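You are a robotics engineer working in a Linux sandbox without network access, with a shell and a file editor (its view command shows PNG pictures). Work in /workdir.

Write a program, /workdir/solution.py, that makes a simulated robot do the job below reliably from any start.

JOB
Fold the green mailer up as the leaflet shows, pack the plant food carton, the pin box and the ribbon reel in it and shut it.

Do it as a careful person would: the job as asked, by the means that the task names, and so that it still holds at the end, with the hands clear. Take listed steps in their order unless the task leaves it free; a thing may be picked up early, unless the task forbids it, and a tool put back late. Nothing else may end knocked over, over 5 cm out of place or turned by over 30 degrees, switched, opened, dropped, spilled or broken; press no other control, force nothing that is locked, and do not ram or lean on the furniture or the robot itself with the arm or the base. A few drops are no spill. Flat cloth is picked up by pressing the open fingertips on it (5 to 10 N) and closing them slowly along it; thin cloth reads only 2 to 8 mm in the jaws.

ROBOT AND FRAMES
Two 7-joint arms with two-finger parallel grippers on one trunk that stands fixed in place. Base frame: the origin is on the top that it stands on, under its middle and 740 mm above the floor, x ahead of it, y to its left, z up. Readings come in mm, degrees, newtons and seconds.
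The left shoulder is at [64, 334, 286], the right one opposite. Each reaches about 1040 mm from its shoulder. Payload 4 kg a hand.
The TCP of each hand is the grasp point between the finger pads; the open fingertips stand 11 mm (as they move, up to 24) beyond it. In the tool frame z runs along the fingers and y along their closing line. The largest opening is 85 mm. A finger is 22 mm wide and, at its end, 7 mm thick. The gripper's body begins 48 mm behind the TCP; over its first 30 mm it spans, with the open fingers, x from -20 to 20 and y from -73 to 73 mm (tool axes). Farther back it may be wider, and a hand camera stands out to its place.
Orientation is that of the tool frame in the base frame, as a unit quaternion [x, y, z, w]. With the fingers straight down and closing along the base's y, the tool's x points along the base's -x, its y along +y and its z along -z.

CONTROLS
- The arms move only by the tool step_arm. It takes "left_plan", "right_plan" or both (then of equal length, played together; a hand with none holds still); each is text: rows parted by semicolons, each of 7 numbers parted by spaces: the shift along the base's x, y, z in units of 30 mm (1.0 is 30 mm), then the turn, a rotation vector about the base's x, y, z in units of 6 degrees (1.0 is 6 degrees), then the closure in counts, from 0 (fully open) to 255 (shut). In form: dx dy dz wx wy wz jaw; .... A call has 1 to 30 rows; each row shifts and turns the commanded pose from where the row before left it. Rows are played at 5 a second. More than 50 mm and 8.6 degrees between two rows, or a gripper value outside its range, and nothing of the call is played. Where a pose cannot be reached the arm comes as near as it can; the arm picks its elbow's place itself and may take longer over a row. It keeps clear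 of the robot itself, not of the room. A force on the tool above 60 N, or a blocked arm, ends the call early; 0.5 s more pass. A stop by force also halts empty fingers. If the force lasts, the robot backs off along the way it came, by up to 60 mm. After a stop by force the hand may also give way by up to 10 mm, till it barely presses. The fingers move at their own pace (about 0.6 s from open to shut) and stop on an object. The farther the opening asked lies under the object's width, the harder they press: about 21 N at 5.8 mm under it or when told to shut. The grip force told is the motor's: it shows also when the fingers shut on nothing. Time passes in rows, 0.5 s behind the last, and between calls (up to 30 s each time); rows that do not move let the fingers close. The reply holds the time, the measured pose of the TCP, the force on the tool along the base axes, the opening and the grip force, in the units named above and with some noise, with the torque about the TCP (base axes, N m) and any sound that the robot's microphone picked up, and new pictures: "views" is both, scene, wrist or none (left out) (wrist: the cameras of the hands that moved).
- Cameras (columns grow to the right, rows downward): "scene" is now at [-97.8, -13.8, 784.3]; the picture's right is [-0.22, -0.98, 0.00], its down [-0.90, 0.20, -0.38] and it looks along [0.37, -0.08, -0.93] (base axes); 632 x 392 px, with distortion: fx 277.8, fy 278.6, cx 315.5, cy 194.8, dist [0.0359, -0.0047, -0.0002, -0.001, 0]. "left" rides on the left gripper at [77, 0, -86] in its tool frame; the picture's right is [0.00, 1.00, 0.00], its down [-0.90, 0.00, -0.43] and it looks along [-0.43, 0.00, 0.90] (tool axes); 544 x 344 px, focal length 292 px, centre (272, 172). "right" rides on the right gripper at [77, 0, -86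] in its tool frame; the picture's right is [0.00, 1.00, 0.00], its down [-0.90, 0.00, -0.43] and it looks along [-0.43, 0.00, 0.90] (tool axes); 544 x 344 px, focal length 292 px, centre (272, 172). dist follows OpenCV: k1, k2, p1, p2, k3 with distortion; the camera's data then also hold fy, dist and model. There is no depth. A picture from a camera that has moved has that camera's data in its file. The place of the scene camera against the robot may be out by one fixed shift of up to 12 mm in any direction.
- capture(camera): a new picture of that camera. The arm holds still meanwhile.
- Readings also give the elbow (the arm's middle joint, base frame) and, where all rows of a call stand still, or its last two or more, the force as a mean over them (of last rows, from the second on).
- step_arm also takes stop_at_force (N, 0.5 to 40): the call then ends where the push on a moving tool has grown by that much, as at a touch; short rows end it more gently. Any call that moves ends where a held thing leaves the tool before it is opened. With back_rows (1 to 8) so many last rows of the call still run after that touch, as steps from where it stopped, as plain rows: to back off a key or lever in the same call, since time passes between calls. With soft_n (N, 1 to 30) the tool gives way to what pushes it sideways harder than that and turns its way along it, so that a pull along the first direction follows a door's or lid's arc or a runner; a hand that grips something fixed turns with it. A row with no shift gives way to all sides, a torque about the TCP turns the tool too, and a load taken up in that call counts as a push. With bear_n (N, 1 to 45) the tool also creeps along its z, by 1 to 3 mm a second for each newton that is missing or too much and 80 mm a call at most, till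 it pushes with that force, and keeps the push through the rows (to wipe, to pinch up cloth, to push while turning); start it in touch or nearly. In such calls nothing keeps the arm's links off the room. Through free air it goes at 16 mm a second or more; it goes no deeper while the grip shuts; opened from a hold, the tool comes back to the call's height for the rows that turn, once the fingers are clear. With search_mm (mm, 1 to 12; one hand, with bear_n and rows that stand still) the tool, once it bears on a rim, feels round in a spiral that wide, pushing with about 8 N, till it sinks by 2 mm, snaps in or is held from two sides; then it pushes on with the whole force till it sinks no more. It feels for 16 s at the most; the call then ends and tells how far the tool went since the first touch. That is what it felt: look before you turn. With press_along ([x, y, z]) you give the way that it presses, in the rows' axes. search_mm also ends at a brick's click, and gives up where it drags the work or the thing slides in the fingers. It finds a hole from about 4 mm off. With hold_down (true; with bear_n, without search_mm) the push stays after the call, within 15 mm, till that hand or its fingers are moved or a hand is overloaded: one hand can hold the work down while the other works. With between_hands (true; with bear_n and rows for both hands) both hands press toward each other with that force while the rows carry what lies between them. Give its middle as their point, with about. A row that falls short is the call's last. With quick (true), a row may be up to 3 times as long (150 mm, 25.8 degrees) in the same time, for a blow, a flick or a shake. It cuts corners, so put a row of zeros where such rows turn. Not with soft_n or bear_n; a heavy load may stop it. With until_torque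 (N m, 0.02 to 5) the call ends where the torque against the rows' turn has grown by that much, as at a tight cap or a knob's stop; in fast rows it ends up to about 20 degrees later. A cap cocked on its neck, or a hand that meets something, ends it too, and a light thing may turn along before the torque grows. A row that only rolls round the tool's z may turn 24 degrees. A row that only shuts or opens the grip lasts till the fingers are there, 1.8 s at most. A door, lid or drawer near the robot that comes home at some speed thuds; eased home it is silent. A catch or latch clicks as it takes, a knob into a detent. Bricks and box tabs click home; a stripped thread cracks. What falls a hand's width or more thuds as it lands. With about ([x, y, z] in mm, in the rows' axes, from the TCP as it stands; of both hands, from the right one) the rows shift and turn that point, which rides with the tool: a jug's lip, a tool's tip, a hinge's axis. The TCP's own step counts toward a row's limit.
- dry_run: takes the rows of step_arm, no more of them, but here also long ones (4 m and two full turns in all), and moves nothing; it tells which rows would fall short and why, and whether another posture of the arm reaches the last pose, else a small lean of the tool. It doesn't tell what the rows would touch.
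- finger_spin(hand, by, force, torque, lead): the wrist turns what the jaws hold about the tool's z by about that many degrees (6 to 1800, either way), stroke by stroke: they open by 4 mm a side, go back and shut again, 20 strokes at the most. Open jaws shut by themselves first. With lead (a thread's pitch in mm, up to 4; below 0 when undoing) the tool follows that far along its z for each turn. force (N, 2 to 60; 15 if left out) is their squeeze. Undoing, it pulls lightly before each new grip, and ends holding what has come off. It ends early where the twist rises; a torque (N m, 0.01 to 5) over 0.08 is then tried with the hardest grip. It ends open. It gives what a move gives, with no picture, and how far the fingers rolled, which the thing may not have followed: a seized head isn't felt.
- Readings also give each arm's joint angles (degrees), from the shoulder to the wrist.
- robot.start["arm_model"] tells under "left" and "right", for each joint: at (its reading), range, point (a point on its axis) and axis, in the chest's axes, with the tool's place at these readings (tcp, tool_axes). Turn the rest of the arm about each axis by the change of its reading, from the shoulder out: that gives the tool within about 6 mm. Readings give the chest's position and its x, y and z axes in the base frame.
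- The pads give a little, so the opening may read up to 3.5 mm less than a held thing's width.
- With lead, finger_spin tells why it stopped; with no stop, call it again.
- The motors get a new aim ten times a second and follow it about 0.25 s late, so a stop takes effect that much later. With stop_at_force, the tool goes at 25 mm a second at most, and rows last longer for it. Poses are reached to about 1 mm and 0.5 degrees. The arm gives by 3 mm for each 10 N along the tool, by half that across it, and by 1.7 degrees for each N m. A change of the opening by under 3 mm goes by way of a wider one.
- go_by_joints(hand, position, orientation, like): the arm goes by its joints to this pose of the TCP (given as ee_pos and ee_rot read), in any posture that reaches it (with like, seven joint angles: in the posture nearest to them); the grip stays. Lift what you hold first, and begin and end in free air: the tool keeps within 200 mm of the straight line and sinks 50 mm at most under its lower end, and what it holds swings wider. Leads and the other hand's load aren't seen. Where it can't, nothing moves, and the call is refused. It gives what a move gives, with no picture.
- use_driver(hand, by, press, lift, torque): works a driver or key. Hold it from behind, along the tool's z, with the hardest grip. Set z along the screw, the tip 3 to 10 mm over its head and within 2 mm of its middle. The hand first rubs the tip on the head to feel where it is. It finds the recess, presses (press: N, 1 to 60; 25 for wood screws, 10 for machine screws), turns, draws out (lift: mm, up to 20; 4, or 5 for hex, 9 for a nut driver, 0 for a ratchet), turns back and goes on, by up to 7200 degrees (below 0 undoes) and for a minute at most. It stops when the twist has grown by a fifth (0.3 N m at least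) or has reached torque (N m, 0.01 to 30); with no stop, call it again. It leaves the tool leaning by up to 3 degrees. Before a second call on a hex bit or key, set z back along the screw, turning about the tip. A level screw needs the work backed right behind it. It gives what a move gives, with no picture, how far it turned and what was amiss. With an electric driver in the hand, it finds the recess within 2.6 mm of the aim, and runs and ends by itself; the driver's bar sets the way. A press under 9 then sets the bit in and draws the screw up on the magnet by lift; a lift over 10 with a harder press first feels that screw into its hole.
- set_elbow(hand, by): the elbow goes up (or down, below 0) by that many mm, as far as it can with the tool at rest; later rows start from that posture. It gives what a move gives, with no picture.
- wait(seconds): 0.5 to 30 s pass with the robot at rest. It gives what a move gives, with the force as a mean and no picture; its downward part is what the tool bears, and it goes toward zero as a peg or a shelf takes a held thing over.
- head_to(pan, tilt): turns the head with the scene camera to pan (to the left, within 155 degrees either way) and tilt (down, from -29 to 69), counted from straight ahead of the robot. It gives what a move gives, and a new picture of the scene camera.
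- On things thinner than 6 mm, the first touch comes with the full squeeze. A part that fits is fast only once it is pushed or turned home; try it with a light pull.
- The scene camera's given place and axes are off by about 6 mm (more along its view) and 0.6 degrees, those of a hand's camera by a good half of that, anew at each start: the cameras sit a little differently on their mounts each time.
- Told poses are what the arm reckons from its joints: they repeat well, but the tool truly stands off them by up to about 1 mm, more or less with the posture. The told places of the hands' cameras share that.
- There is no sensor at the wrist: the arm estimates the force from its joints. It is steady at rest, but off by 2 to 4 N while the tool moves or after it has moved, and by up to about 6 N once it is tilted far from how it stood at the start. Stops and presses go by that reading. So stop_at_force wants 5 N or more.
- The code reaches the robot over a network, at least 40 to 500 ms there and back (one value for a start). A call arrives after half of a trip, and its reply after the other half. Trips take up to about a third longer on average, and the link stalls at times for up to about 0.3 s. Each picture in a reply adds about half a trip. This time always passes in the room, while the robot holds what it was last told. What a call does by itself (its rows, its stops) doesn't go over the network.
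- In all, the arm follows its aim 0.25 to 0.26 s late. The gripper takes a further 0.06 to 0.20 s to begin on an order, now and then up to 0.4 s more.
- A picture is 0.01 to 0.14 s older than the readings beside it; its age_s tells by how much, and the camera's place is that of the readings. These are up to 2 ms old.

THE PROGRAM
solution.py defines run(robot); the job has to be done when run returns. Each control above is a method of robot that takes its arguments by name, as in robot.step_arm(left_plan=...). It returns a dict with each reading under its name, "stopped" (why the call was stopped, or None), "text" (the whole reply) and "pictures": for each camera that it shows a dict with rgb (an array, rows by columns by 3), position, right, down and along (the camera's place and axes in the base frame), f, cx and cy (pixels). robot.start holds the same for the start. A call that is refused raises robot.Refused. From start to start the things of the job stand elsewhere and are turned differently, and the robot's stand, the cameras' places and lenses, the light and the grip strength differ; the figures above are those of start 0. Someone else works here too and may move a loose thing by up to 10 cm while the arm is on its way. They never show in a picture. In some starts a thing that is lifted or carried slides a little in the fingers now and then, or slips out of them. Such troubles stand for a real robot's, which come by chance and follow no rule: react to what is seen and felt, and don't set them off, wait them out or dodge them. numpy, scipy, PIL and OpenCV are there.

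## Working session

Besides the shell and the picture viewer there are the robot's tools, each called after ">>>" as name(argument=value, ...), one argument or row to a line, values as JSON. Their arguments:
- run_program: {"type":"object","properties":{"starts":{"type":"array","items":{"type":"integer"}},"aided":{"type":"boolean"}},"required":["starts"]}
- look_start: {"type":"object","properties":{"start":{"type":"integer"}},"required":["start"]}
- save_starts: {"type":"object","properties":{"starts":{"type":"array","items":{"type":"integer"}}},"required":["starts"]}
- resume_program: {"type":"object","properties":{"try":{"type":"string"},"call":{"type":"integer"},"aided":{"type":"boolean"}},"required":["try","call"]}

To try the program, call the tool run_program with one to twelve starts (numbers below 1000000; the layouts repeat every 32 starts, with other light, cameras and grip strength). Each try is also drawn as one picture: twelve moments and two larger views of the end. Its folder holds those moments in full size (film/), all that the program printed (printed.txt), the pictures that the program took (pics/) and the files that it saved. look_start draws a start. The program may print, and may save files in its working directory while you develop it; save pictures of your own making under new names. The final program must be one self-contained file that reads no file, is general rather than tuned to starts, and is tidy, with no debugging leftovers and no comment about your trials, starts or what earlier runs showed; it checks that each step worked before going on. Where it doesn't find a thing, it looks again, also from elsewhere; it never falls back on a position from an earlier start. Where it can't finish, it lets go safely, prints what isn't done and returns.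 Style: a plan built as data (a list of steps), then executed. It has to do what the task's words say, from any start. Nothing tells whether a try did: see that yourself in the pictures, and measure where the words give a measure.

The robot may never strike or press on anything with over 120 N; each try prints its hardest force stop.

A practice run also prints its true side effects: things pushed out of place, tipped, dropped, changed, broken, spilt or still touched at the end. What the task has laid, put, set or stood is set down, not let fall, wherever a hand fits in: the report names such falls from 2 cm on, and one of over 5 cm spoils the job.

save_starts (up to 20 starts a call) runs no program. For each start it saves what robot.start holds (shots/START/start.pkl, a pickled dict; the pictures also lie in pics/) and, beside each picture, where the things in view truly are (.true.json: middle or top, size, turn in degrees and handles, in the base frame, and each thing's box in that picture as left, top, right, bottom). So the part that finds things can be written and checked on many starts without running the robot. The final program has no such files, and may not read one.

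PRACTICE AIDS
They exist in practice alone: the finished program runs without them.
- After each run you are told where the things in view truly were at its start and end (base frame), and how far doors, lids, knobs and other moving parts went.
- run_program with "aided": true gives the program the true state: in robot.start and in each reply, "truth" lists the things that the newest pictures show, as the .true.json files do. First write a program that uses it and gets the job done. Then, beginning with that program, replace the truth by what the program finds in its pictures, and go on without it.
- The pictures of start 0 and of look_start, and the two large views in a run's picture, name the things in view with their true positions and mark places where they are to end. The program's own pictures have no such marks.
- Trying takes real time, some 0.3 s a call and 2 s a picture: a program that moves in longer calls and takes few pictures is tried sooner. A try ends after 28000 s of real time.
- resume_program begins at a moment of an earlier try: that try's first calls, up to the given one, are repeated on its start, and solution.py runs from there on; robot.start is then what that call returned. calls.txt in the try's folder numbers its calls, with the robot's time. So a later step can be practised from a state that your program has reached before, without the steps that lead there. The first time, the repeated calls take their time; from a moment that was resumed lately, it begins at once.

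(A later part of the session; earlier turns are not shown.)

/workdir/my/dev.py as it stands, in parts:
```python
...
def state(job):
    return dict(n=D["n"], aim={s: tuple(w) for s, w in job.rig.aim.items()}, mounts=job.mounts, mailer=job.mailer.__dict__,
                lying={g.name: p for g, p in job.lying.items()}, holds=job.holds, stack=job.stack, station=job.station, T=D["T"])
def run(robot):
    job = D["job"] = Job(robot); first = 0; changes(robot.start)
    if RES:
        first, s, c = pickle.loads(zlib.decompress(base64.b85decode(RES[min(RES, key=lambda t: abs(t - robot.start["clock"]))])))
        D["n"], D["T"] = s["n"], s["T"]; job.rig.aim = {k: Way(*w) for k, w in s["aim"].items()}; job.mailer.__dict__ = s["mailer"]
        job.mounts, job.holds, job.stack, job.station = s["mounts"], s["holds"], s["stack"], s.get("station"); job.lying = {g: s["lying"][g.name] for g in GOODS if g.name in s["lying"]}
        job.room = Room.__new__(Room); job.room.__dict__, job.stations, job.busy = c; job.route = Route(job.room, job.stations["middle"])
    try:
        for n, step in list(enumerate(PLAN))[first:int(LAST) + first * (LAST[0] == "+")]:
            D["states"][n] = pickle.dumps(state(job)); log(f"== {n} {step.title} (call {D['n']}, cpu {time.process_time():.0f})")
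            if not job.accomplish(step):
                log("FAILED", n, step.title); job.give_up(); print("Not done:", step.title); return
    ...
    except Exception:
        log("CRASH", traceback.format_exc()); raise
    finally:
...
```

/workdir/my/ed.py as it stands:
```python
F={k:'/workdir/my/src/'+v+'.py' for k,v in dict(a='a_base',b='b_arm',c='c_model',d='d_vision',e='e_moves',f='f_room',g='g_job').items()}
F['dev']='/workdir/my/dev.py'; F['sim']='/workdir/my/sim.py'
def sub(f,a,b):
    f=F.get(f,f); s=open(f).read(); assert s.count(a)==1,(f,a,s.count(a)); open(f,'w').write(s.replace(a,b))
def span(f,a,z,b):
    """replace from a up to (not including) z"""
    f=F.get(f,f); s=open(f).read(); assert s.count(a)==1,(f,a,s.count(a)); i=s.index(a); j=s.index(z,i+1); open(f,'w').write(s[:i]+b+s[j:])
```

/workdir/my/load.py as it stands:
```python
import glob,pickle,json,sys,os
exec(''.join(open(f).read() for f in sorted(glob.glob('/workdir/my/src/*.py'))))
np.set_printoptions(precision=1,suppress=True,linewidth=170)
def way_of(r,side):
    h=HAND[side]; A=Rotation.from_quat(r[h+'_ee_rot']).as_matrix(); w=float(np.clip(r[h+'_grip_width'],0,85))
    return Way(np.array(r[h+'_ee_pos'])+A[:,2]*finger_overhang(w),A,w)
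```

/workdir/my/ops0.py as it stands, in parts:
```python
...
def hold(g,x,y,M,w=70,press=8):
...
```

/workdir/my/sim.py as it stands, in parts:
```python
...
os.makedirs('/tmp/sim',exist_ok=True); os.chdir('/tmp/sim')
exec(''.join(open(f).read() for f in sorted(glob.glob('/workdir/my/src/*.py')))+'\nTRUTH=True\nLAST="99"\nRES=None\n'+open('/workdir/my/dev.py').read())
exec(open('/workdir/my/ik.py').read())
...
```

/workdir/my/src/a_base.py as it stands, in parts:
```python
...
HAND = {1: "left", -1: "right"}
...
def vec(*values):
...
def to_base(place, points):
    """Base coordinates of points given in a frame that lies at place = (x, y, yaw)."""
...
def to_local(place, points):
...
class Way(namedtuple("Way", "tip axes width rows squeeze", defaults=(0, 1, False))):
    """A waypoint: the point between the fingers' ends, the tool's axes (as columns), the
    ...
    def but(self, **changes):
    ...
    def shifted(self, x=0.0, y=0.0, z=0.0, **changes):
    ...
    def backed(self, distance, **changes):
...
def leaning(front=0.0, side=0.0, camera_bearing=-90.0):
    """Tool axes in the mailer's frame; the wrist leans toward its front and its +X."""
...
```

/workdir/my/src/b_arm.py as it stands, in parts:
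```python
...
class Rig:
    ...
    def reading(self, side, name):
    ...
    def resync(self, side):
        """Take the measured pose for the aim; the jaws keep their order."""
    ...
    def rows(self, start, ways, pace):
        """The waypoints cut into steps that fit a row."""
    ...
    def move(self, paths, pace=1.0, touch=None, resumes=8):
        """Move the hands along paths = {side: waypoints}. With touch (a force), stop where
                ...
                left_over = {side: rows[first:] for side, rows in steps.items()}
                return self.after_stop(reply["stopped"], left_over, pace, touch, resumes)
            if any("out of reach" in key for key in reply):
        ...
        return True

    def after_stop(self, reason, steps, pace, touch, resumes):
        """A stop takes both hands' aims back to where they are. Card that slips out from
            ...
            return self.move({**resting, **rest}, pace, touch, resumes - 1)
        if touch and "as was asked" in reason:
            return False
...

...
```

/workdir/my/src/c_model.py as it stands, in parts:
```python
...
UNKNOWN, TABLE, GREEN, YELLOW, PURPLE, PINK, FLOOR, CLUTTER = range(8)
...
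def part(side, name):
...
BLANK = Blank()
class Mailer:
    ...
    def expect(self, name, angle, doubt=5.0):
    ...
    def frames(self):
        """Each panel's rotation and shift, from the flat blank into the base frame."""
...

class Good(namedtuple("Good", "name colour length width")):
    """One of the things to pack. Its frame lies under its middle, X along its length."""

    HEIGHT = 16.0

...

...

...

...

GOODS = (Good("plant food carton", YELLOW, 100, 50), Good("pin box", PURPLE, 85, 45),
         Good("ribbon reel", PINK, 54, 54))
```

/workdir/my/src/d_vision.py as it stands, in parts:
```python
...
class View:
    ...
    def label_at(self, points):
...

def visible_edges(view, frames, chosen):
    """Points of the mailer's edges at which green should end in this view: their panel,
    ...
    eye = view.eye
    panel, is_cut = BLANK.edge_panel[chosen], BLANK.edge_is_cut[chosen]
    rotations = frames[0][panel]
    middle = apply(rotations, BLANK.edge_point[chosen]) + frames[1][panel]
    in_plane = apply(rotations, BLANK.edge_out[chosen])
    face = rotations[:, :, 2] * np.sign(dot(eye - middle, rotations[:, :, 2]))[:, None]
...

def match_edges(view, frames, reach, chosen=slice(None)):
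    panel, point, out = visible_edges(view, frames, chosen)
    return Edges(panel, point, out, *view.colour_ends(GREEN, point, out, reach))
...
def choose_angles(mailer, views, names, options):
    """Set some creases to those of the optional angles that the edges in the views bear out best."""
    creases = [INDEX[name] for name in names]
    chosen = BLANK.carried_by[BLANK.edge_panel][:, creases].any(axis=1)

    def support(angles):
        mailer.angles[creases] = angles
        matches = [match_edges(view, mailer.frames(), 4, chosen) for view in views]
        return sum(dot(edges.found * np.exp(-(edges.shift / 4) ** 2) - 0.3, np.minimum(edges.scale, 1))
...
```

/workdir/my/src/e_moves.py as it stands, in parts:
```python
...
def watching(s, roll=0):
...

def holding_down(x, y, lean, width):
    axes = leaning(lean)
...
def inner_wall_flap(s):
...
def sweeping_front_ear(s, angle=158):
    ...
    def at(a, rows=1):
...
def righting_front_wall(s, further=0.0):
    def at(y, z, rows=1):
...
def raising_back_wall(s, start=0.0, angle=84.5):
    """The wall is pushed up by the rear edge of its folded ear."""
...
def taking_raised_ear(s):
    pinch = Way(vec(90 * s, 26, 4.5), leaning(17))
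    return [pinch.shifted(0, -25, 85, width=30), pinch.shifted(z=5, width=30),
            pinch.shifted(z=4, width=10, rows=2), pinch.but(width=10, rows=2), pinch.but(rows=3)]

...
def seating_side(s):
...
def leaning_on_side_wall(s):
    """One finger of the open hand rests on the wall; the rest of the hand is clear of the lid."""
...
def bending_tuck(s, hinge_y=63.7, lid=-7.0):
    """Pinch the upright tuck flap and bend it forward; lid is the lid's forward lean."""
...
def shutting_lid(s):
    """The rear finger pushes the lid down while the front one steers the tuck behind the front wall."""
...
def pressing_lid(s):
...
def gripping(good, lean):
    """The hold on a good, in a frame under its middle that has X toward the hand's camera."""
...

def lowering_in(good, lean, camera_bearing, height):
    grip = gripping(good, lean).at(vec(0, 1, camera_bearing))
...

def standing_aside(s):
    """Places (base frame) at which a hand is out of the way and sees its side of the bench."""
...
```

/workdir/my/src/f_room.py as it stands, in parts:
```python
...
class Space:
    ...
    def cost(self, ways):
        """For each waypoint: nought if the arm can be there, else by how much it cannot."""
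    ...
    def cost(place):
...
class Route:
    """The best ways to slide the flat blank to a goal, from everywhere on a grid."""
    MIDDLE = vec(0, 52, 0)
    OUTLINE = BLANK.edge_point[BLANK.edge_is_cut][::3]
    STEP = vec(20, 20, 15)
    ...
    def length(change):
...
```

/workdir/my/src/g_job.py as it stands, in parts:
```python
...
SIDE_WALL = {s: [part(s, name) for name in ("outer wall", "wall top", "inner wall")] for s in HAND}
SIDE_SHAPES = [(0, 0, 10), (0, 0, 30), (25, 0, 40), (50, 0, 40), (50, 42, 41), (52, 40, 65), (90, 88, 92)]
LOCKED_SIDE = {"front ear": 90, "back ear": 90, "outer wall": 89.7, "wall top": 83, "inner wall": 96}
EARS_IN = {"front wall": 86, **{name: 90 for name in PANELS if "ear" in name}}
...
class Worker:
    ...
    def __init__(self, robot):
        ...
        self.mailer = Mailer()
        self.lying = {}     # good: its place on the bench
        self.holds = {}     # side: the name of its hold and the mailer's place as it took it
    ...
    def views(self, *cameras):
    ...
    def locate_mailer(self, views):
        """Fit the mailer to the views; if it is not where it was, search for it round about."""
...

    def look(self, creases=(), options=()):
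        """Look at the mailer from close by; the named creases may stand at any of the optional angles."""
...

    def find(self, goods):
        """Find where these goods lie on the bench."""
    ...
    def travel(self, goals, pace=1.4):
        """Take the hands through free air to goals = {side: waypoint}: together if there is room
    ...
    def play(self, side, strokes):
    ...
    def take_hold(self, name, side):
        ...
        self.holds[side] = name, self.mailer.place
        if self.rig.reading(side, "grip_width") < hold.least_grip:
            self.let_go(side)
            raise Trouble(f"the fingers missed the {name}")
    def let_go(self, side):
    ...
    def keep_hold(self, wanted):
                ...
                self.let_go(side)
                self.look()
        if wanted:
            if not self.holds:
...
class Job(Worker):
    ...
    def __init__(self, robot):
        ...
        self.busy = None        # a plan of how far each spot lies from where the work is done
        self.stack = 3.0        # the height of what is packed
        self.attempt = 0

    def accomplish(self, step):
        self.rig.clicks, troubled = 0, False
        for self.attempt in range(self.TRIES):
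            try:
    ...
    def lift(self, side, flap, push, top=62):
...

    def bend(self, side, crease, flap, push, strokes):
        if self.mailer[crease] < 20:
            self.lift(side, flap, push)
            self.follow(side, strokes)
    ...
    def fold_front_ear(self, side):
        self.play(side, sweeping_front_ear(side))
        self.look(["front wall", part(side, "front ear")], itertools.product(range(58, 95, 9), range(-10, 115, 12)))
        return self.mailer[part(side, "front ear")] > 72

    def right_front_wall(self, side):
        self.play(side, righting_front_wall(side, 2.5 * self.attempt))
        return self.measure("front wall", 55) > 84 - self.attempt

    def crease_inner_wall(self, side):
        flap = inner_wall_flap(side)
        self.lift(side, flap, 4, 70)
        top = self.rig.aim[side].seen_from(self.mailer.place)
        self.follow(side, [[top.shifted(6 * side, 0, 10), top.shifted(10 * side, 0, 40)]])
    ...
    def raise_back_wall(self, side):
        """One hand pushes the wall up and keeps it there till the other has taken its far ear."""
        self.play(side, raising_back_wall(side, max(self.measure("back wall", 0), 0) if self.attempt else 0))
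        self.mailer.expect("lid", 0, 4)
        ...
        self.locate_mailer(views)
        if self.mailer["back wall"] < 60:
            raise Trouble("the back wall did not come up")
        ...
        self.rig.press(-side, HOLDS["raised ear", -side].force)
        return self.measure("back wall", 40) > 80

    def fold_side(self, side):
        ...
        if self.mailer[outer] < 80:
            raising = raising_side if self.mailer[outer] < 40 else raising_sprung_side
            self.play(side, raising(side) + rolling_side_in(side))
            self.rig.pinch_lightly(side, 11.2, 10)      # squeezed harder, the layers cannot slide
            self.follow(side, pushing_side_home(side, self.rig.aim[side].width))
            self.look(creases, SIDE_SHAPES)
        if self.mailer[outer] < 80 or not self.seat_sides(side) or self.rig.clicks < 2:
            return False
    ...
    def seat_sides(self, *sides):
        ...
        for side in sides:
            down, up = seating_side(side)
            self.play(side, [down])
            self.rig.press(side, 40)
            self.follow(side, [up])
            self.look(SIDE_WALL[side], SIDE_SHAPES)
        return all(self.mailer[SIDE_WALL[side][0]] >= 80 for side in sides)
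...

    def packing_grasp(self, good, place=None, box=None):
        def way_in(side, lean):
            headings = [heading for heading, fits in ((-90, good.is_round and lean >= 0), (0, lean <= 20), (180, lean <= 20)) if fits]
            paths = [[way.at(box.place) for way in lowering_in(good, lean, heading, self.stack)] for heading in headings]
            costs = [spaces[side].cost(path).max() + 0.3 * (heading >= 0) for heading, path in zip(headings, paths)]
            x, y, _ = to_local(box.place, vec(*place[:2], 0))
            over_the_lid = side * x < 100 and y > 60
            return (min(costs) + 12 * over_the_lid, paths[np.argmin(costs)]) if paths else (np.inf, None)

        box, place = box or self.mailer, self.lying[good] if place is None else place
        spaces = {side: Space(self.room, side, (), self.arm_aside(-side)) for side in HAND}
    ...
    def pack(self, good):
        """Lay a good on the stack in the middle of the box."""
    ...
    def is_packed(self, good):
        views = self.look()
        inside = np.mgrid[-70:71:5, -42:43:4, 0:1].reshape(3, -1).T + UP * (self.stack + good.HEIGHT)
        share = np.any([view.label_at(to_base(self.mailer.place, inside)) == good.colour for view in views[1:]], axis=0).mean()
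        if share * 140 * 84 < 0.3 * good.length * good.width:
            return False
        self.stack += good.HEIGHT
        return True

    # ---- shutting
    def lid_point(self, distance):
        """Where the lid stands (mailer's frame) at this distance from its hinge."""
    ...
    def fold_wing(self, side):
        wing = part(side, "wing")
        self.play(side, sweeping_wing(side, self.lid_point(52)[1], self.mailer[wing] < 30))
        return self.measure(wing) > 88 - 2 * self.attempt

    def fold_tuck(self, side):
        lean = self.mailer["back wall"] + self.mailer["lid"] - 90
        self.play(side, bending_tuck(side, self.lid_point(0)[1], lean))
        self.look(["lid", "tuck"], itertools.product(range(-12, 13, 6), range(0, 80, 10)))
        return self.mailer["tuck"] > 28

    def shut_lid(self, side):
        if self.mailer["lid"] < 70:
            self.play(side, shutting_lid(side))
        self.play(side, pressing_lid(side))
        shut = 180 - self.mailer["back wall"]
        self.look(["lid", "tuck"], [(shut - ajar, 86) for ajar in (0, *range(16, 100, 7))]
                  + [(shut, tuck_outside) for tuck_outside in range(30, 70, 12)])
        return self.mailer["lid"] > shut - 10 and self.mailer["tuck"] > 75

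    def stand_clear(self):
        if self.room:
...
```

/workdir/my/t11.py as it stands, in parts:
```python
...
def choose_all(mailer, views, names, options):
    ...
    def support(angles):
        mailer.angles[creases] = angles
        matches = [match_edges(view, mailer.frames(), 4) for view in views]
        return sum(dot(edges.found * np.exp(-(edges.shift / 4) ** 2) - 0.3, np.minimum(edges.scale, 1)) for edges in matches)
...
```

```bash
cd /workdir && cp -r my/src /tmp/src_050 && python3 - <<'E'
import sys; sys.path.insert(0,'/workdir/my')
from ed import *
# 1 packing
sub('c','''class Good(namedtuple("Good", "name colour length width")):
    """One of the things to pack. Its frame lies under its middle, X along its length."""
''','''class Good(namedtuple("Good", "name colour length width level")):
    """One of the things to pack, and the height at which it is to lie in the box.
    Its frame lies under its middle, X along its length."""
''')
sub('c','''GOODS = (Good("plant food carton", YELLOW, 100, 50), Good("pin box", PURPLE, 85, 45),
         Good("ribbon reel", PINK, 54, 54))''','''GOODS = (Good("plant food carton", YELLOW, 100, 50, 3), Good("pin box", PURPLE, 85, 45, 19),
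         Good("ribbon reel", PINK, 54, 54, 35))''')
span('e','def lowering_in(','def standing_aside','''def lowering_in(good, lean):
    """The jaws have room to open only along the box, so a good goes in crosswise."""
    grip = gripping(good, lean).at(vec(0, -2, -90))
    return [grip.shifted(y=-23, z=105)] + [grip.shifted(z=z) for z in (90, good.level + 14, good.level - 1)]


''')
span('g','    def packing_grasp(','        box, place = box or self.mailer','''    def packing_grasp(self, good, place=None, box=None):
        def way_in(side, lean):
            path = [way.at(box.place) for way in lowering_in(good, lean)]
            x, y, _ = to_local(box.place, vec(*place[:2], 0))
            over_the_lid, clears_the_rim = side * x < 100 and y > 60, 0 <= lean <= 20 + good.level / 1.8
            return spaces[side].cost(path).max() + 12 * over_the_lid if clears_the_rim else np.inf, path

''')
sub('g','''        self.stack = 3.0        # the height of what is packed
''','')
sub('g','''UP * (self.stack + good.HEIGHT)
        share = np.any([view.label_at(to_base(self.mailer.place, inside)) == good.colour for view in views[1:]], axis=0).mean()
        if share * 140 * 84 < 0.3 * good.length * good.width:
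            return False
        self.stack += good.HEIGHT
        return True
''','''UP * (good.level + good.HEIGHT)
        shows = [view.label_at(to_base(self.mailer.place, inside)) == good.colour for view in views[1:]]
        return np.any(shows, axis=0).mean() * 140 * 84 > 0.3 * good.length * good.width
''')
sub('dev','stack=job.stack, ','')
sub('dev','job.mounts, job.holds, job.stack, job.station = s["mounts"], s["holds"], s["stack"], s.get("station")','job.mounts, job.holds, job.station = s["mounts"], s["holds"], s.get("station")')
# 2 all edges
sub('d','''    chosen = BLANK.carried_by[BLANK.edge_panel][:, creases].any(axis=1)
''','')
sub('d','match_edges(view, mailer.frames(), 4, chosen)','match_edges(view, mailer.frames(), 4)')
sub('d','def visible_edges(view, frames, chosen):','def visible_edges(view, frames):')
sub('d','''    panel, is_cut = BLANK.edge_panel[chosen], BLANK.edge_is_cut[chosen]
''','''    panel, is_cut = BLANK.edge_panel, BLANK.edge_is_cut
''')
sub('d','BLANK.edge_point[chosen]','BLANK.edge_point'); sub('d','BLANK.edge_out[chosen]','BLANK.edge_out')
sub('d','''def match_edges(view, frames, reach, chosen=slice(None)):
    panel, point, out = visible_edges(view, frames, chosen)''','''def match_edges(view, frames, reach):
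    panel, point, out = visible_edges(view, frames)''')
# 3 stops
sub('b','return self.after_stop(reply["stopped"], left_over, pace, touch, resumes)','return self.after_stop(reply, left_over, pace, touch, resumes)')
span('b','    def after_stop(','        if touch and "as was asked"','''    def after_stop(self, reply, steps, pace, touch, resumes):
        """A stop takes both hands' aims back to where they are. Card that slips out from between
        open fingers is no reason to halt: such a move goes on, unless a click tells that it has done its work."""
        reason, paths = reply["stopped"], {side: [aim] for side, aim in self.aim.items() if side not in steps}
        for side in HAND:
            self.resync(side)
        if "left the tool" in reason and not any(self.aim[side].squeeze for side in HAND):
            row = int(reason.split("row ")[1].split()[0]) if "row " in reason else self.MAX_ROWS
            if resumes > 0 and "click" not in str(reply.get("heard")):
                paths.update({side: rows[row:] or rows[-1:] for side, rows in steps.items()})
            return not paths or resumes < 0 or self.move(paths, pace, touch, resumes - 1)
''')
# 4 changing creases
sub('g','''        self.lying = {}     # good''','''        self.folding = None  # the creases that are being worked on, and the angles that they may have
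        self.lying = {}     # good''')
span('g','    def look(self, creases=(), options=()):','    def find(self, goods):','''    def work_on(self, creases, options=range(-16, 125, 7)):
        self.folding = creases, list(options)

    def look(self, outlook=watching):
        """Look at the mailer from close by, with the hands that are free."""
        self.travel({side: outlook(side).at(self.mailer.place) for side in HAND if side not in self.holds})
        return self.read_mailer(self.views())

    def read_mailer(self, views):
        for _ in range(2):
            place = self.mailer.place
            if self.folding:
                choose_angles(self.mailer, views, *self.folding)
            self.locate_mailer(views)
            if Route.length(self.mailer.place - place) < 6:
                break
        return views

    def measure(self, crease):
        self.look()
        return self.mailer[crease]

''')
sub('g','''        self.rig.clicks, troubled = 0, False
''','''        self.rig.clicks, self.folding, troubled = 0, None, False
''')
sub('g','''    def bend(self, side, crease, flap, push, strokes):
''','''    def bend(self, side, crease, flap, push, strokes):
        self.work_on([crease])
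''')
sub('g','''        self.play(side, sweeping_front_ear(side))
        self.look(["front wall", part(side, "front ear")], itertools.product(range(58, 95, 9), range(-10, 115, 12)))
        return self.mailer[part(side, "front ear")] > 72
''','''        self.work_on(["front wall", part(side, "front ear")], itertools.product(range(58, 95, 9), range(-10, 115, 12)))
        self.play(side, sweeping_front_ear(side))
        return self.measure(part(side, "front ear")) > 72
''')
sub('g','''        self.play(side, righting_front_wall(side, 2.5 * self.attempt))
        return self.measure("front wall", 55) > 84 - self.attempt
''','''        self.work_on(["front wall"], range(55, 125, 7))
        self.play(side, righting_front_wall(side, 2.5 * self.attempt))
        return self.measure("front wall") > 84 - self.attempt
''')
sub('g','''        flap = inner_wall_flap(side)
        self.lift(side, flap, 4, 70)
''','''        self.work_on([part(side, "inner wall")])
        self.lift(side, inner_wall_flap(side), 4, 70)
''')
span('g','''        self.play(side, raising_back_wall(side, max(self.measure''','''        if self.mailer["back wall"] < 60:''','''        self.work_on(["back wall"], (0, 15, 30, 45, 84))
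        self.play(side, raising_back_wall(side, max(self.mailer["back wall"], 0) if self.attempt else 0))
        self.mailer.expect("lid", 0, 4)
        self.read_mailer(self.views())
        self.work_on(["back wall"], range(0, 100, 7))
''')
sub('g','self.measure("back wall", 40) > 80','self.measure("back wall") > 80')
sub('g','''            raising = raising_side if self.mailer[outer] < 40 else raising_sprung_side
''','''            self.work_on(creases, SIDE_SHAPES)
            raising = raising_side if self.mailer[outer] < 40 else raising_sprung_side
''')
sub('g','''            self.look(creases, SIDE_SHAPES)
''','''            self.look()
''')
sub('g','''            down, up = seating_side(side)
''','''            self.work_on(SIDE_WALL[side], SIDE_SHAPES)
            down, up = seating_side(side)
''')
sub('g','self.look(SIDE_WALL[side], SIDE_SHAPES)','self.look()')
sub('g','''        wing = part(side, "wing")
''','''        wing = part(side, "wing")
        self.work_on([wing])
''')
sub('g','''        lean = self.mailer["back wall"] + self.mailer["lid"] - 90
        self.play(side, bending_tuck(side, self.lid_point(0)[1], lean))
        self.look(["lid", "tuck"], itertools.product(range(-12, 13, 6), range(0, 80, 10)))
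        return self.mailer["tuck"] > 28
''','''        self.work_on(["lid", "tuck"], itertools.product(range(-12, 13, 6), range(0, 80, 10)))
        lean = self.mailer["back wall"] + self.mailer["lid"] - 90
        self.play(side, bending_tuck(side, self.lid_point(0)[1], lean))
        return self.measure("tuck") > 28
''')
span('g','    def shut_lid(self, side):','        return self.mailer["lid"] > shut - 10','''    def shut_lid(self, side):
        shut = 180 - self.mailer["back wall"]
        self.work_on(["lid", "tuck"], [(shut - ajar, 86) for ajar in (0, *range(16, 100, 7))]
                     + [(shut, tuck_outside) for tuck_outside in range(30, 70, 12)])
        if self.mailer["lid"] < 70:
            self.play(side, shutting_lid(side))
        self.play(side, pressing_lid(side))
        self.let_go(-side)
        self.look(lambda s: watching(s) if s == side else watching_from_aside(s))
''')
sub('e','''def holding_down(''','''def watching_from_aside(s):
    return leaning_on_side_wall(s)[-1].backed(130)


def holding_down(''')
# 5 raised ear
sub('e','''            pinch.shifted(z=4, width=10, rows=2), pinch.but(width=10, rows=2), pinch.but(rows=3)]''','''            pinch.shifted(z=1, width=10, rows=2), pinch.but(width=10), pinch.but(rows=3)]''')
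sub('e','''    pinch = Way(vec(90 * s, 26, 4.5), leaning(17))
    return [pinch.shifted(0, -25, 85, width=30), pinch.shifted(z=5, width=30),''','''    """The jaws shut just clear of the floor, on which they then bear."""
    pinch = Way(vec(90 * s, 26, 7.3), leaning(17))
    return [pinch.shifted(0, -25, 82, width=30), pinch.shifted(z=2, width=30),''')
sub('g','''        if self.rig.reading(side, "grip_width") < hold.least_grip:
''','''        width, squeeze = self.rig.reading(side, "grip_width"), self.rig.reading(side, "gripper_force")
        if hold.least_grip and (width < hold.least_grip or squeeze < 9):
''')
sub('g','"wall top": 83, "inner wall": 96','"wall top": 87, "inner wall": 92')
E
grep -n "stack\|choose_angles\|gripper_force\|def look\|folding" my/sim.py my/fake.py | head; cat my/sim.py | head -80
```

```text
my/sim.py:23:        V=[View(c,s.start['pictures'][c],np.zeros(6),np.vstack([rig.body(1),rig.body(-1)])) for c in('scene','left','right')]; s.room=Room(V,s.m.place)
my/sim.py:39:            o=np.array(pn.outline,float); o=np.linspace(o,np.roll(o,1,0),6).reshape(-1,2); hull(np.vstack([np.c_[o,np.full(len(o),z)] for z in(0,3)])@R[i].T+S[i],(75,140,85))
my/sim.py:51:        job=D['job']; P={k:np.array([r.split() for r in t.split(';')],float) for k,t in((1,left_plan),(-1,right_plan)) if t}; stack=[f.name for f in traceback.extract_stack()]
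my/sim.py:63:                if 'carry' in stack and not {'take_hold','let_go','travel'}&set(stack): s.m.place=place_under(s.w[k],old[k].seen_from(s.m.place))
my/sim.py:64:            if 'drag' in stack and all(w.tip[2]<5 for w in[*old.values(),*s.w.values()]):
my/sim.py:76:            s.s.update({h+'_ee_pos':w.tcp,h+'_ee_rot':Rotation.from_matrix(w.axes).as_quat(),h+'_grip_width':max(w.width,6*('take_hold' in stack)),h+'_elbow':s.ch[k].fk(s.q[k])[2][3],h+'_joint angles':s.q[k]})
my/sim.py:80:            if 'travel' in stack: card=s.m.surface(); c['card']=max(c.get('card',0),-gap(Arm(k,W[k]).balls(),np.c_[card,np.zeros(len(card))]).min())
my/sim.py:82:            if x>2: key=f'{s.n}{n}'+'T'*('travel' in stack); s.worst[key]=max(s.worst.get(key,0),round(x)); log('   !',key,round(x))
my/sim.py:84:        if 'follow' in stack and s.todo is not None:
my/fake.py:19:    return np.vstack(o)
"""offline stand-in with drawn pictures: sim.py [-v] starts..."""
import sys,glob,json,os,pickle,time
os.makedirs('/tmp/sim',exist_ok=True); os.chdir('/tmp/sim')
exec(''.join(open(f).read() for f in sorted(glob.glob('/workdir/my/src/*.py')))+'\nTRUTH=True\nLAST="99"\nRES=None\n'+open('/workdir/my/dev.py').read())
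exec(open('/workdir/my/ik.py').read())
COL={YELLOW:(215,175,40),PURPLE:(130,60,160),PINK:(235,120,160)}
CAM=np.array([[0,1,0],[-0.9026,0,-0.4305],[-0.4305,0,0.9026]])
def RESULT(step):
    f=step.action.__name__; s=step.arguments[0] if step.arguments else 0
    if s not in (1,-1): return {}
    return {'fold_front_wall':{'front wall':85},'fold_front_ear':{part(s,'front ear'):92},'crease_inner_wall':{part(s,'inner wall'):27},'fold_back_ear':{part(s,'back ear'):90},
      'raise_back_wall':{'back wall':86},'fold_side':dict.fromkeys(SIDE_WALL[s],90),'fold_wing':{part(s,'wing'):96},'fold_tuck':{'tuck':41},'shut_lid':{'lid':94,'tuck':85}}.get(f,{})
class Fake:
    class Refused(Exception): pass
    def __init__(s,st):
        s.start=pickle.load(open(f'/workdir/shots/{st}/start.pkl','rb')); s.s=dict(s.start); T={}
        for c in ['scene','left','right']:
            for t in json.load(open(f'/workdir/shots/{st}/pics/000_{c}.true.json'))['things']:
                if 'yaw' in t and 'centre' in t: T[t['name']]=vec(*t['centre'][:2],t['yaw'])
        if st==11: T['ribbon reel']=vec(149,-580,0)
        if st==17: T['plant food carton']=vec(250,480,20)
        s.m=Mailer(T['green mailer']); s.g={g:[T[g.name],0.] for g in GOODS}; rig=Rig(s); s.w=dict(rig.aim); s.held={}; s.worst={}; s.pinch=None
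        V=[View(c,s.start['pictures'][c],np.zeros(6),np.vstack([rig.body(1),rig.body(-1)])) for c in('scene','left','right')]; s.room=Room(V,s.m.place)
        s.scene=pickle.load(open('/workdir/runs/041_start29/survey.pkl','rb'))['pictures']['scene']; s.q={k:rig.reading(k,'joint angles') for k in HAND}; s.ch={k:Chain(s.start,h) for k,h in HAND.items()}; s.clicks=0; s.nj=0
    def truth(s):
        return [dict(name='green mailer',centre=[*s.m.place[:2],2],yaw=wrap(s.m.place[2]))]+[dict(name=g.name,centre=[*p[:2],z+8],yaw=p[2]) for g,(p,z) in s.g.items()]+[dict(name=my_name(n),now=s.m[n]) for n in PANELS]
    def capture(s,camera):
        if camera=='scene': p=dict(s.scene)
        else:
            w=s.w[1 if camera=='left' else -1]; r,d,a=CAM@w.axes.T; p=dict(s.start['pictures'][camera],position=w.tcp+w.axes@vec(77,0,-86),right=r,down=d,along=a)
        v=View(camera,p,np.zeros(6),None); im=np.full((p['rgb'].shape[0]*3,p['rgb'].shape[1]*3,3),70,np.uint8)
        def hull(P,c):
            q=v.project(P); q=q[q[:,0]>-999]
            if len(q)>2: cv2.fillConvexPoly(im,cv2.convexHull(np.rint(q*3+1).astype(np.int32)),c)
        hull(GROUND[s.room.within>0],(200,178,138)); L,n=ndimage.label(s.room.clear<0)
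        for k in range(n): hull(GROUND[L==k+1],(225,225,220))
        R,S=s.m.frames()
        for i,pn in enumerate(PANELS.values()):
            o=np.array(pn.outline,float); o=np.linspace(o,np.roll(o,1,0),6).reshape(-1,2); hull(np.vstack([np.c_[o,np.full(len(o),z)] for z in(0,3)])@R[i].T+S[i],(75,140,85))
        for g,(pl,z) in sorted(s.g.items(),key=lambda x:x[1][1]):
            P=to_base(pl,g.rim()[0] if g.is_round else np.array([(a*g.length/2,b*g.width/2,c) for a in(1,-1) for b in(1,-1) for c in(0,16)]))+UP*z; c=P.mean(0)+UP*8
            if range_to_card((R,S),v.eye,c[None])[0]>norm(c-v.eye)-2: hull(P,COL[g.colour])
        return dict(stopped=None,truth=s.truth(),pictures={camera:dict(p,rgb=cv2.resize(im,None,fx=1/3,fy=1/3,interpolation=cv2.INTER_AREA))})
    def head_to(s,pan,tilt): return {**s.s,**s.capture('scene')}
    def go_by_joints(s,hand,position,orientation,like):
        k=1 if hand=='left' else -1; q=s.ch[k].step(np.array(like),np.array(position),Rotation.from_quat(orientation).as_matrix(),12); s.nj+=1
        dev=max(norm(s.ch[k].fk(x)[0]-position) for x in np.linspace(s.q[k],q,7)); s.q[k]=q; s.s['clock']+=2
        if dev>12: s.worst[f'{s.n}dev']=round(dev)
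        s.s.update({hand+'_elbow':s.ch[k].fk(q)[2][3],hand+'_joint angles':q}); return dict(s.s,stopped=None,truth=s.truth())
    def step_arm(s,left_plan=None,right_plan=None,stop_at_force=None):
        job=D['job']; P={k:np.array([r.split() for r in t.split(';')],float) for k,t in((1,left_plan),(-1,right_plan)) if t}; stack=[f.name for f in traceback.extract_stack()]
        W={k:[] for k in HAND}; width={k:s.s[HAND[k]+'_grip_width'] for k in HAND}
        for i in range(len(next(iter(P.values())))):
            old=dict(s.w)
            for k,rows in P.items():
                r=rows[i]; assert norm(r[:3])*30<50 and norm(r[3:6])*6<8.6; A=turn(r[3:6]*6)@s.w[k].axes; tcp=s.w[k].tcp+r[:3]*30; w=(255-r[6])/3
                for g,(pl,z) in s.g.items():
                    if w==0 and width[k]>g.width and norm(tcp-vec(*pl[:2],z+22))<18: s.held[k]=(g,Way(tcp+A[:,2]*finger_overhang(g.width)-UP*z,A).seen_from(pl))
                if k in s.held and w>0: del s.held[k]
                if k in s.held: w=s.held[k][0].width
                s.w[k]=Way(tcp+A[:,2]*finger_overhang(w),A,w,1,k in s.held); width[k]=w
                if k in s.held: g,loc=s.held[k]; s.g[g]=[place_under(s.w[k],loc),s.w[k].tip[2]-loc.tip[2]]
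                if 'carry' in stack and not {'take_hold','let_go','travel'}&set(stack): s.m.place=place_under(s.w[k],old[k].seen_from(s.m.place))
            if 'drag' in stack and all(w.tip[2]<5 for w in[*old.values(),*s.w.values()]):
                a,b=[(w[1].tip+w[-1].tip)/2 for w in(old,s.w)]; d=0.55*wrap(np.diff([bearing(*(w[1].tip-w[-1].tip)[1::-1]) for w in(old,s.w)])[0])
                s.m.place=vec(*(a+0.8*(b-a)+about_z(d)@(vec(*s.m.place[:2],0)-a))[:2],s.m.place[2]+d)
            for k in HAND: W[k].append(s.w[k])
            s.s['clock']+=max(0.2,max(norm(r[i,:3])*30/25 for r in P.values())) if stop_at_force else 0.2
        s.s['clock']+=0.9
        for k,h in HAND.items():
            w=s.w[k]
            for x in W[k] if k in P else []:
                s.q[k]=s.ch[k].step(s.q[k],x.tcp,x.axes,3); lim=np.max([s.ch[k].range[:,0]-s.q[k],s.q[k]-s.ch[k].range[:,1]],axis=0); e=s.ch[k].fk(s.q[k])[2][3]
                if lim.max()>0: key=f'{s.n}q{lim.argmax()+1}{h[0]}'; s.worst[key]=max(s.worst.get(key,0),round(lim.max()))
                if (b:=70-(s.room.back[1]-e@s.room.back[0]))>0: key=f'{s.n}elbow'; s.worst[key]=max(s.worst.get(key,0),round(b))
            s.s.update({h+'_ee_pos':w.tcp,h+'_ee_rot':Rotation.from_matrix(w.axes).as_quat(),h+'_grip_width':max(w.width,6*('take_hold' in stack)),h+'_elbow':s.ch[k].fk(s.q[k])[2][3],h+'_joint angles':s.q[k]})
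        c={'gap':-gap(Arm(1,W[1]).balls(),Arm(-1,W[-1]).balls()).min()}
        for k in P:
            st=Arm(k,W[k]).strain(); c['strain']=max(c.get('strain',0),st.max()); c['room']=max(c.get('room',0),(Space(s.room,k).cost(W[k])-st).max()-8)
            if 'travel' in stack: card=s.m.surface(); c['card']=max(c.get('card',0),-gap(Arm(k,W[k]).balls(),np.c_[card,np.zeros(len(card))]).min())
```

```bash
cd /workdir && python3 - <<'E'
import sys; sys.path.insert(0,'/workdir/my')
from ed import *
sub('sim',"h+'_elbow':s.ch[k].fk(s.q[k])[2][3],h+'_joint angles':s.q[k]})","h+'_gripper_force':20*('take_hold' in stack),h+'_elbow':s.ch[k].fk(s.q[k])[2][3],h+'_joint angles':s.q[k]})")
E
export OMP_NUM_THREADS=1; (python3 my/t7.py $(seq 0 15) > /tmp/a.txt 2>&1 & python3 my/t7.py $(seq 16 31) > /tmp/b.txt 2>&1; wait); cat /tmp/a.txt /tmp/b.txt | cut -c1-230
```

```text
0 (210,0,90) (308,-139,90) (240,32,90) | rib (144,170,125)>(340,260) l20 c5 | pin (308,91,-49)>(100,-610) r10 c14
1 (210,0,90) (308,-139,90) (240,32,90) | rib (253,281,44)>(340,290) l10 c3 | pin (329,94,-80)>(340,410) l0 c7
2 (210,0,90) (308,-139,90) (240,32,90) | rib (217,263,122)>(340,260) l20 c4 | pla (264,-346,118)>(250,-490) r20 c7
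3 (202,0,90) (308,-139,90) (240,32,90) | rib (22,128,-20)>(280,320) r0 c13 | pin (266,106,-128)>(280,-580) r0 c13
4 (210,0,90) (308,-139,90) (240,32,90) | pin (16,-197,-39)>(460,-130) l0 c10 | rib (221,-61,-45)>(430,-340) r0 c7
5 (222,8,80) (308,-139,90) (240,32,90) | rib (154,202,-60)>(340,320) l20 c6 | pin (91,104,81)>(100,-610) r10 c14
6 (210,0,90) (308,-139,90) (240,32,90) | pin (348,-404,152)>(340,-460) r0 c2 | pla (53,168,-6)>(340,290) r0 c7 | rib (233,-358,-30)>(250,-550) r20 c5
7 (210,0,90) (308,-139,90) (240,32,90) | pin (125,-137,157)>(460,-160) l0 c8 | rib (326,-139,-125)>(490,-40) r0 c5
8 (210,0,90) (308,-139,90) (240,32,90) | pin (198,-422,-63)>(280,-490) r20 c4 | pla (177,154,-5)>(340,290) l20 c5
9 (210,0,90) (308,-139,90) (240,32,90) | pin (35,201,176)>(280,440) l38 c13 PICK2 | pla (260,-382,-154)>(100,-580) r20 c8
10 (210,0,90) (308,-139,90) (240,32,90) | pin (138,-167,-108)>(460,-190) r20 c8 | rib (288,-129,87)>(460,-310) r0 c6
11 (210,0,90) (308,-139,90) (240,32,90) | pla (301,16,66)>(460,80) l0 c5
12 (210,0,90) (308,-139,90) (240,32,90) | rib (397,261,-141)>(400,380) l0 c4 | pla (259,-309,-102)>(250,-490) r20 c8
13 (214,0,90) (308,-139,90) (240,32,90) | pin (234,349,159)>(340,410) l20 c4 | pla (280,-257,113)>(310,-490) r20 c6
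14 (210,0,90) (308,-139,90) (240,32,90) | pin (126,-207,-147)>(310,-460) r30 c7 | rib (279,-46,-79)>(460,-250) r0 c6
15 (210,0,90) (308,-139,90) (240,32,90) | pin (36,-164,8)>(460,-160) l0 c9 | rib (215,-169,179)>(460,-280) r10 c6
16 (226,-16,93) (308,-139,90) (240,32,90) | pla (181,-430,-157)>(280,-490) r30 c4 | pin (182,142,-27)>(340,290) l10 c5
17 (210,0,90) (308,-139,90) (240,32,90) | rib (292,-12,-77)>(460,-130) r0 c5 | pin (127,-145,154)>(460,-250) l-12 c8
18 (218,4,88) (308,-139,90) (240,32,90) | rib (148,205,-44)>(340,290) l20 c5 | pin (335,81,-29)>(130,-610) r0 c14
19 (210,0,90) (308,-139,90) (240,32,90) | pin (245,139,158)>(280,320) l10 c10
20 (210,0,90) (308,-139,90) (240,32,90) | pla (299,421,167)>(310,470) l10 c3 | rib (94,-125,112)>(460,-130) r10 c8 | pin (211,-168,-125)>(460,-250) r10 c6
21 (206,-72,98) (308,-139,90) (240,32,90) | pla (138,-96,14)>(550,-550) r10 c16
22 (210,0,90) (308,-139,90) (240,32,90) | pin (327,-341,-59)>(340,-460) r10 c4 | pla (150,164,-127)>(340,290) l20 c6
23 (234,-116,114) (312,-143,90) (240,32,90) | rib (38,94,107)>(280,200) r38 c36 PICK25 | pin (242,74,-21)>(310,320) r0 c9
24 (210,0,90) (308,-139,90) (240,32,90) | rib (335,-197,70)>(460,-220) r0 c4 | pin (155,-216,10)>(310,-460) r30 c7
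25 (210,0,90) (308,-139,90) (240,32,90) | rib (75,231,146)>(280,500) l38 c8 | pla (134,-206,102)>(160,590) l-12 c16
26 (202,-76,98) (264,-147,87) (240,32,90) | rib (521,-448,144)>(550,-460) r0 c3 | pla (15,-127,-122)>(430,200) l0 c14
27 (234,0,90) (308,-139,90) (240,32,90) | rib (133,195,179)>(370,260) l20 c6 | pla (298,-399,116)>(310,-490) r10 c3
28 (210,0,90) (308,-139,90) (240,32,90) | rib (267,-32,157)>(460,-160) r0 c6 | pin (129,-150,172)>(460,-280) r30 c8
29 (198,4,90) (300,-131,93) (240,32,90) | pla (60,176,-59)>(340,290) l20 c7
30 (210,0,90) (308,-139,90) (240,32,90) | pin (207,148,-52)>(340,290) l10 c5 | rib (109,88,-85)>(340,410) l10 c8
31 (222,0,92) (308,-139,90) (240,32,90) | pla (261,-443,42)>(310,-490) r10 c3 | pin (351,204,-158)>(310,440) l10 c6 | rib (183,228,83)>(340,290) l20 c5
```

```bash
cd /workdir && export OMP_NUM_THREADS=1; (python3 my/sim.py 23 26 25 > /tmp/a.txt 2>&1 & python3 my/sim.py 10 21 9 > /tmp/b.txt 2>&1; wait); cat /tmp/a.txt /tmp/b.txt | cut -c1-400; cat my/t10.py
```

```text
23 step 24 calls 377 J 30 t 665 cpu 42 parks 2 {'1room': 45, '1roomT': 78}
26 step 24 calls 392 J 23 t 699 cpu 37 parks 2 {'2strainT': 9, '2roomT': 16, '2strain': 6, '8room': 39, '13room': 73, '14room': 52}
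25 step 24 calls 383 J 37 t 679 cpu 24 parks 2 {'2strain': 3}
10 step 24 calls 386 J 30 t 674 cpu 26 parks 2 {'2gapT': 5}
21 step 24 calls 372 J 21 t 664 cpu 28 parks 1 {'2strainT': 5, '2strain': 3}
9 step 24 calls 382 J 24 t 654 cpu 25 parks 3 {'1strain': 4}
"""room model against the true leaflet: t10.py pattern"""
import sys,glob,pickle,json,re
exec(open('/workdir/my/load.py').read())
from PIL import Image
def pic(f): p=json.load(open(f[:-3]+'json')); p['rgb']=np.array(Image.open(f).convert('RGB')); return p
ims=[]; seen=set()
for d in sorted(glob.glob('/workdir/runs/'+sys.argv[1]))[::-1]:
    st=int(d.split('start')[1])%32
    if not os.path.exists(d+'/state.pkl'): continue
    S=pickle.load(open(d+'/state.pkl','rb'))
    if not S.get('looks') or not S.get('arm'): continue
    F=sorted(glob.glob(d+'/pics/*.png'))[3:7]; r=S['arm'][0][1]
    class Rb: start=r
    rig=Rig(Rb); L=S['looks'][0]; mounts={c:m for c,n,m,a in L['views']}
    V=[View(c,pic(f),m,a) for f,(c,n,m,a) in zip(F[1:],L['views'])]+[View('scene',pic(F[0]),mounts['scene'],np.vstack([rig.body(1),rig.body(-1)]))]
    t=None
    for c in ('scene','left','right'):
        for x in json.load(open(f'/workdir/shots/{st}/pics/000_{c}.true.json'))['things']:
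            if x['name']=='leaflet': t=x
    t=t or pickle.loads(S['states'][max(S['states'])])['T'].get('leaflet')
    if t is None: continue
    pl=vec(*t['centre'][:2],t['yaw']); B=to_base(pl,np.array([(x,-96+193*k,265*k) for x in np.linspace(-210,210,15) for k in np.linspace(0,1,10)]))
    o=d[-11:]
    for vs in (V[3:],V):
        room=Room(vs,L['true'][0]); dist=cKDTree(room.points).query(B)[0]; o+=f' | worst {dist.max():.0f} at {to_local(pl,B[dist.argmax()]).round()} {B[dist.argmax()].round()}'
    print(o)
    if st in seen: continue
    seen.add(st); im=np.full((400,500,3),255,np.uint8); px=lambda P:np.int32(np.stack([250-P[...,1]/3.3,290-P[...,0]/3.3],-1))
    for p in GROUND[room.within>0]: cv2.circle(im,tuple(px(p).tolist()),2,(200,220,235),-1)
    for p in room.points: cv2.circle(im,tuple(px(p).tolist()),2,(int(220-p[2]*0.7),)*3,-1)
    cv2.polylines(im,[px(B[[0,9,-1,-10]])],True,(0,0,255),1); cv2.putText(im,str(st),(5,20),0,0.7,0); ims.append(im)
while len(ims)%3: ims.append(ims[0]*0)
cv2.imwrite('/tmp/plan.png',np.vstack([np.hstack(ims[i:i+3]) for i in range(0,len(ims),3)]))
```

View /workdir/shots/23/pics/000_scene.png

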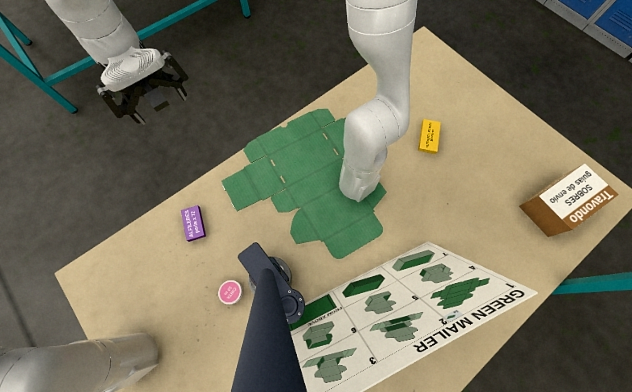

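```bash
cd /workdir && python3 my/build.py dev
```

```text
2107 lines
```

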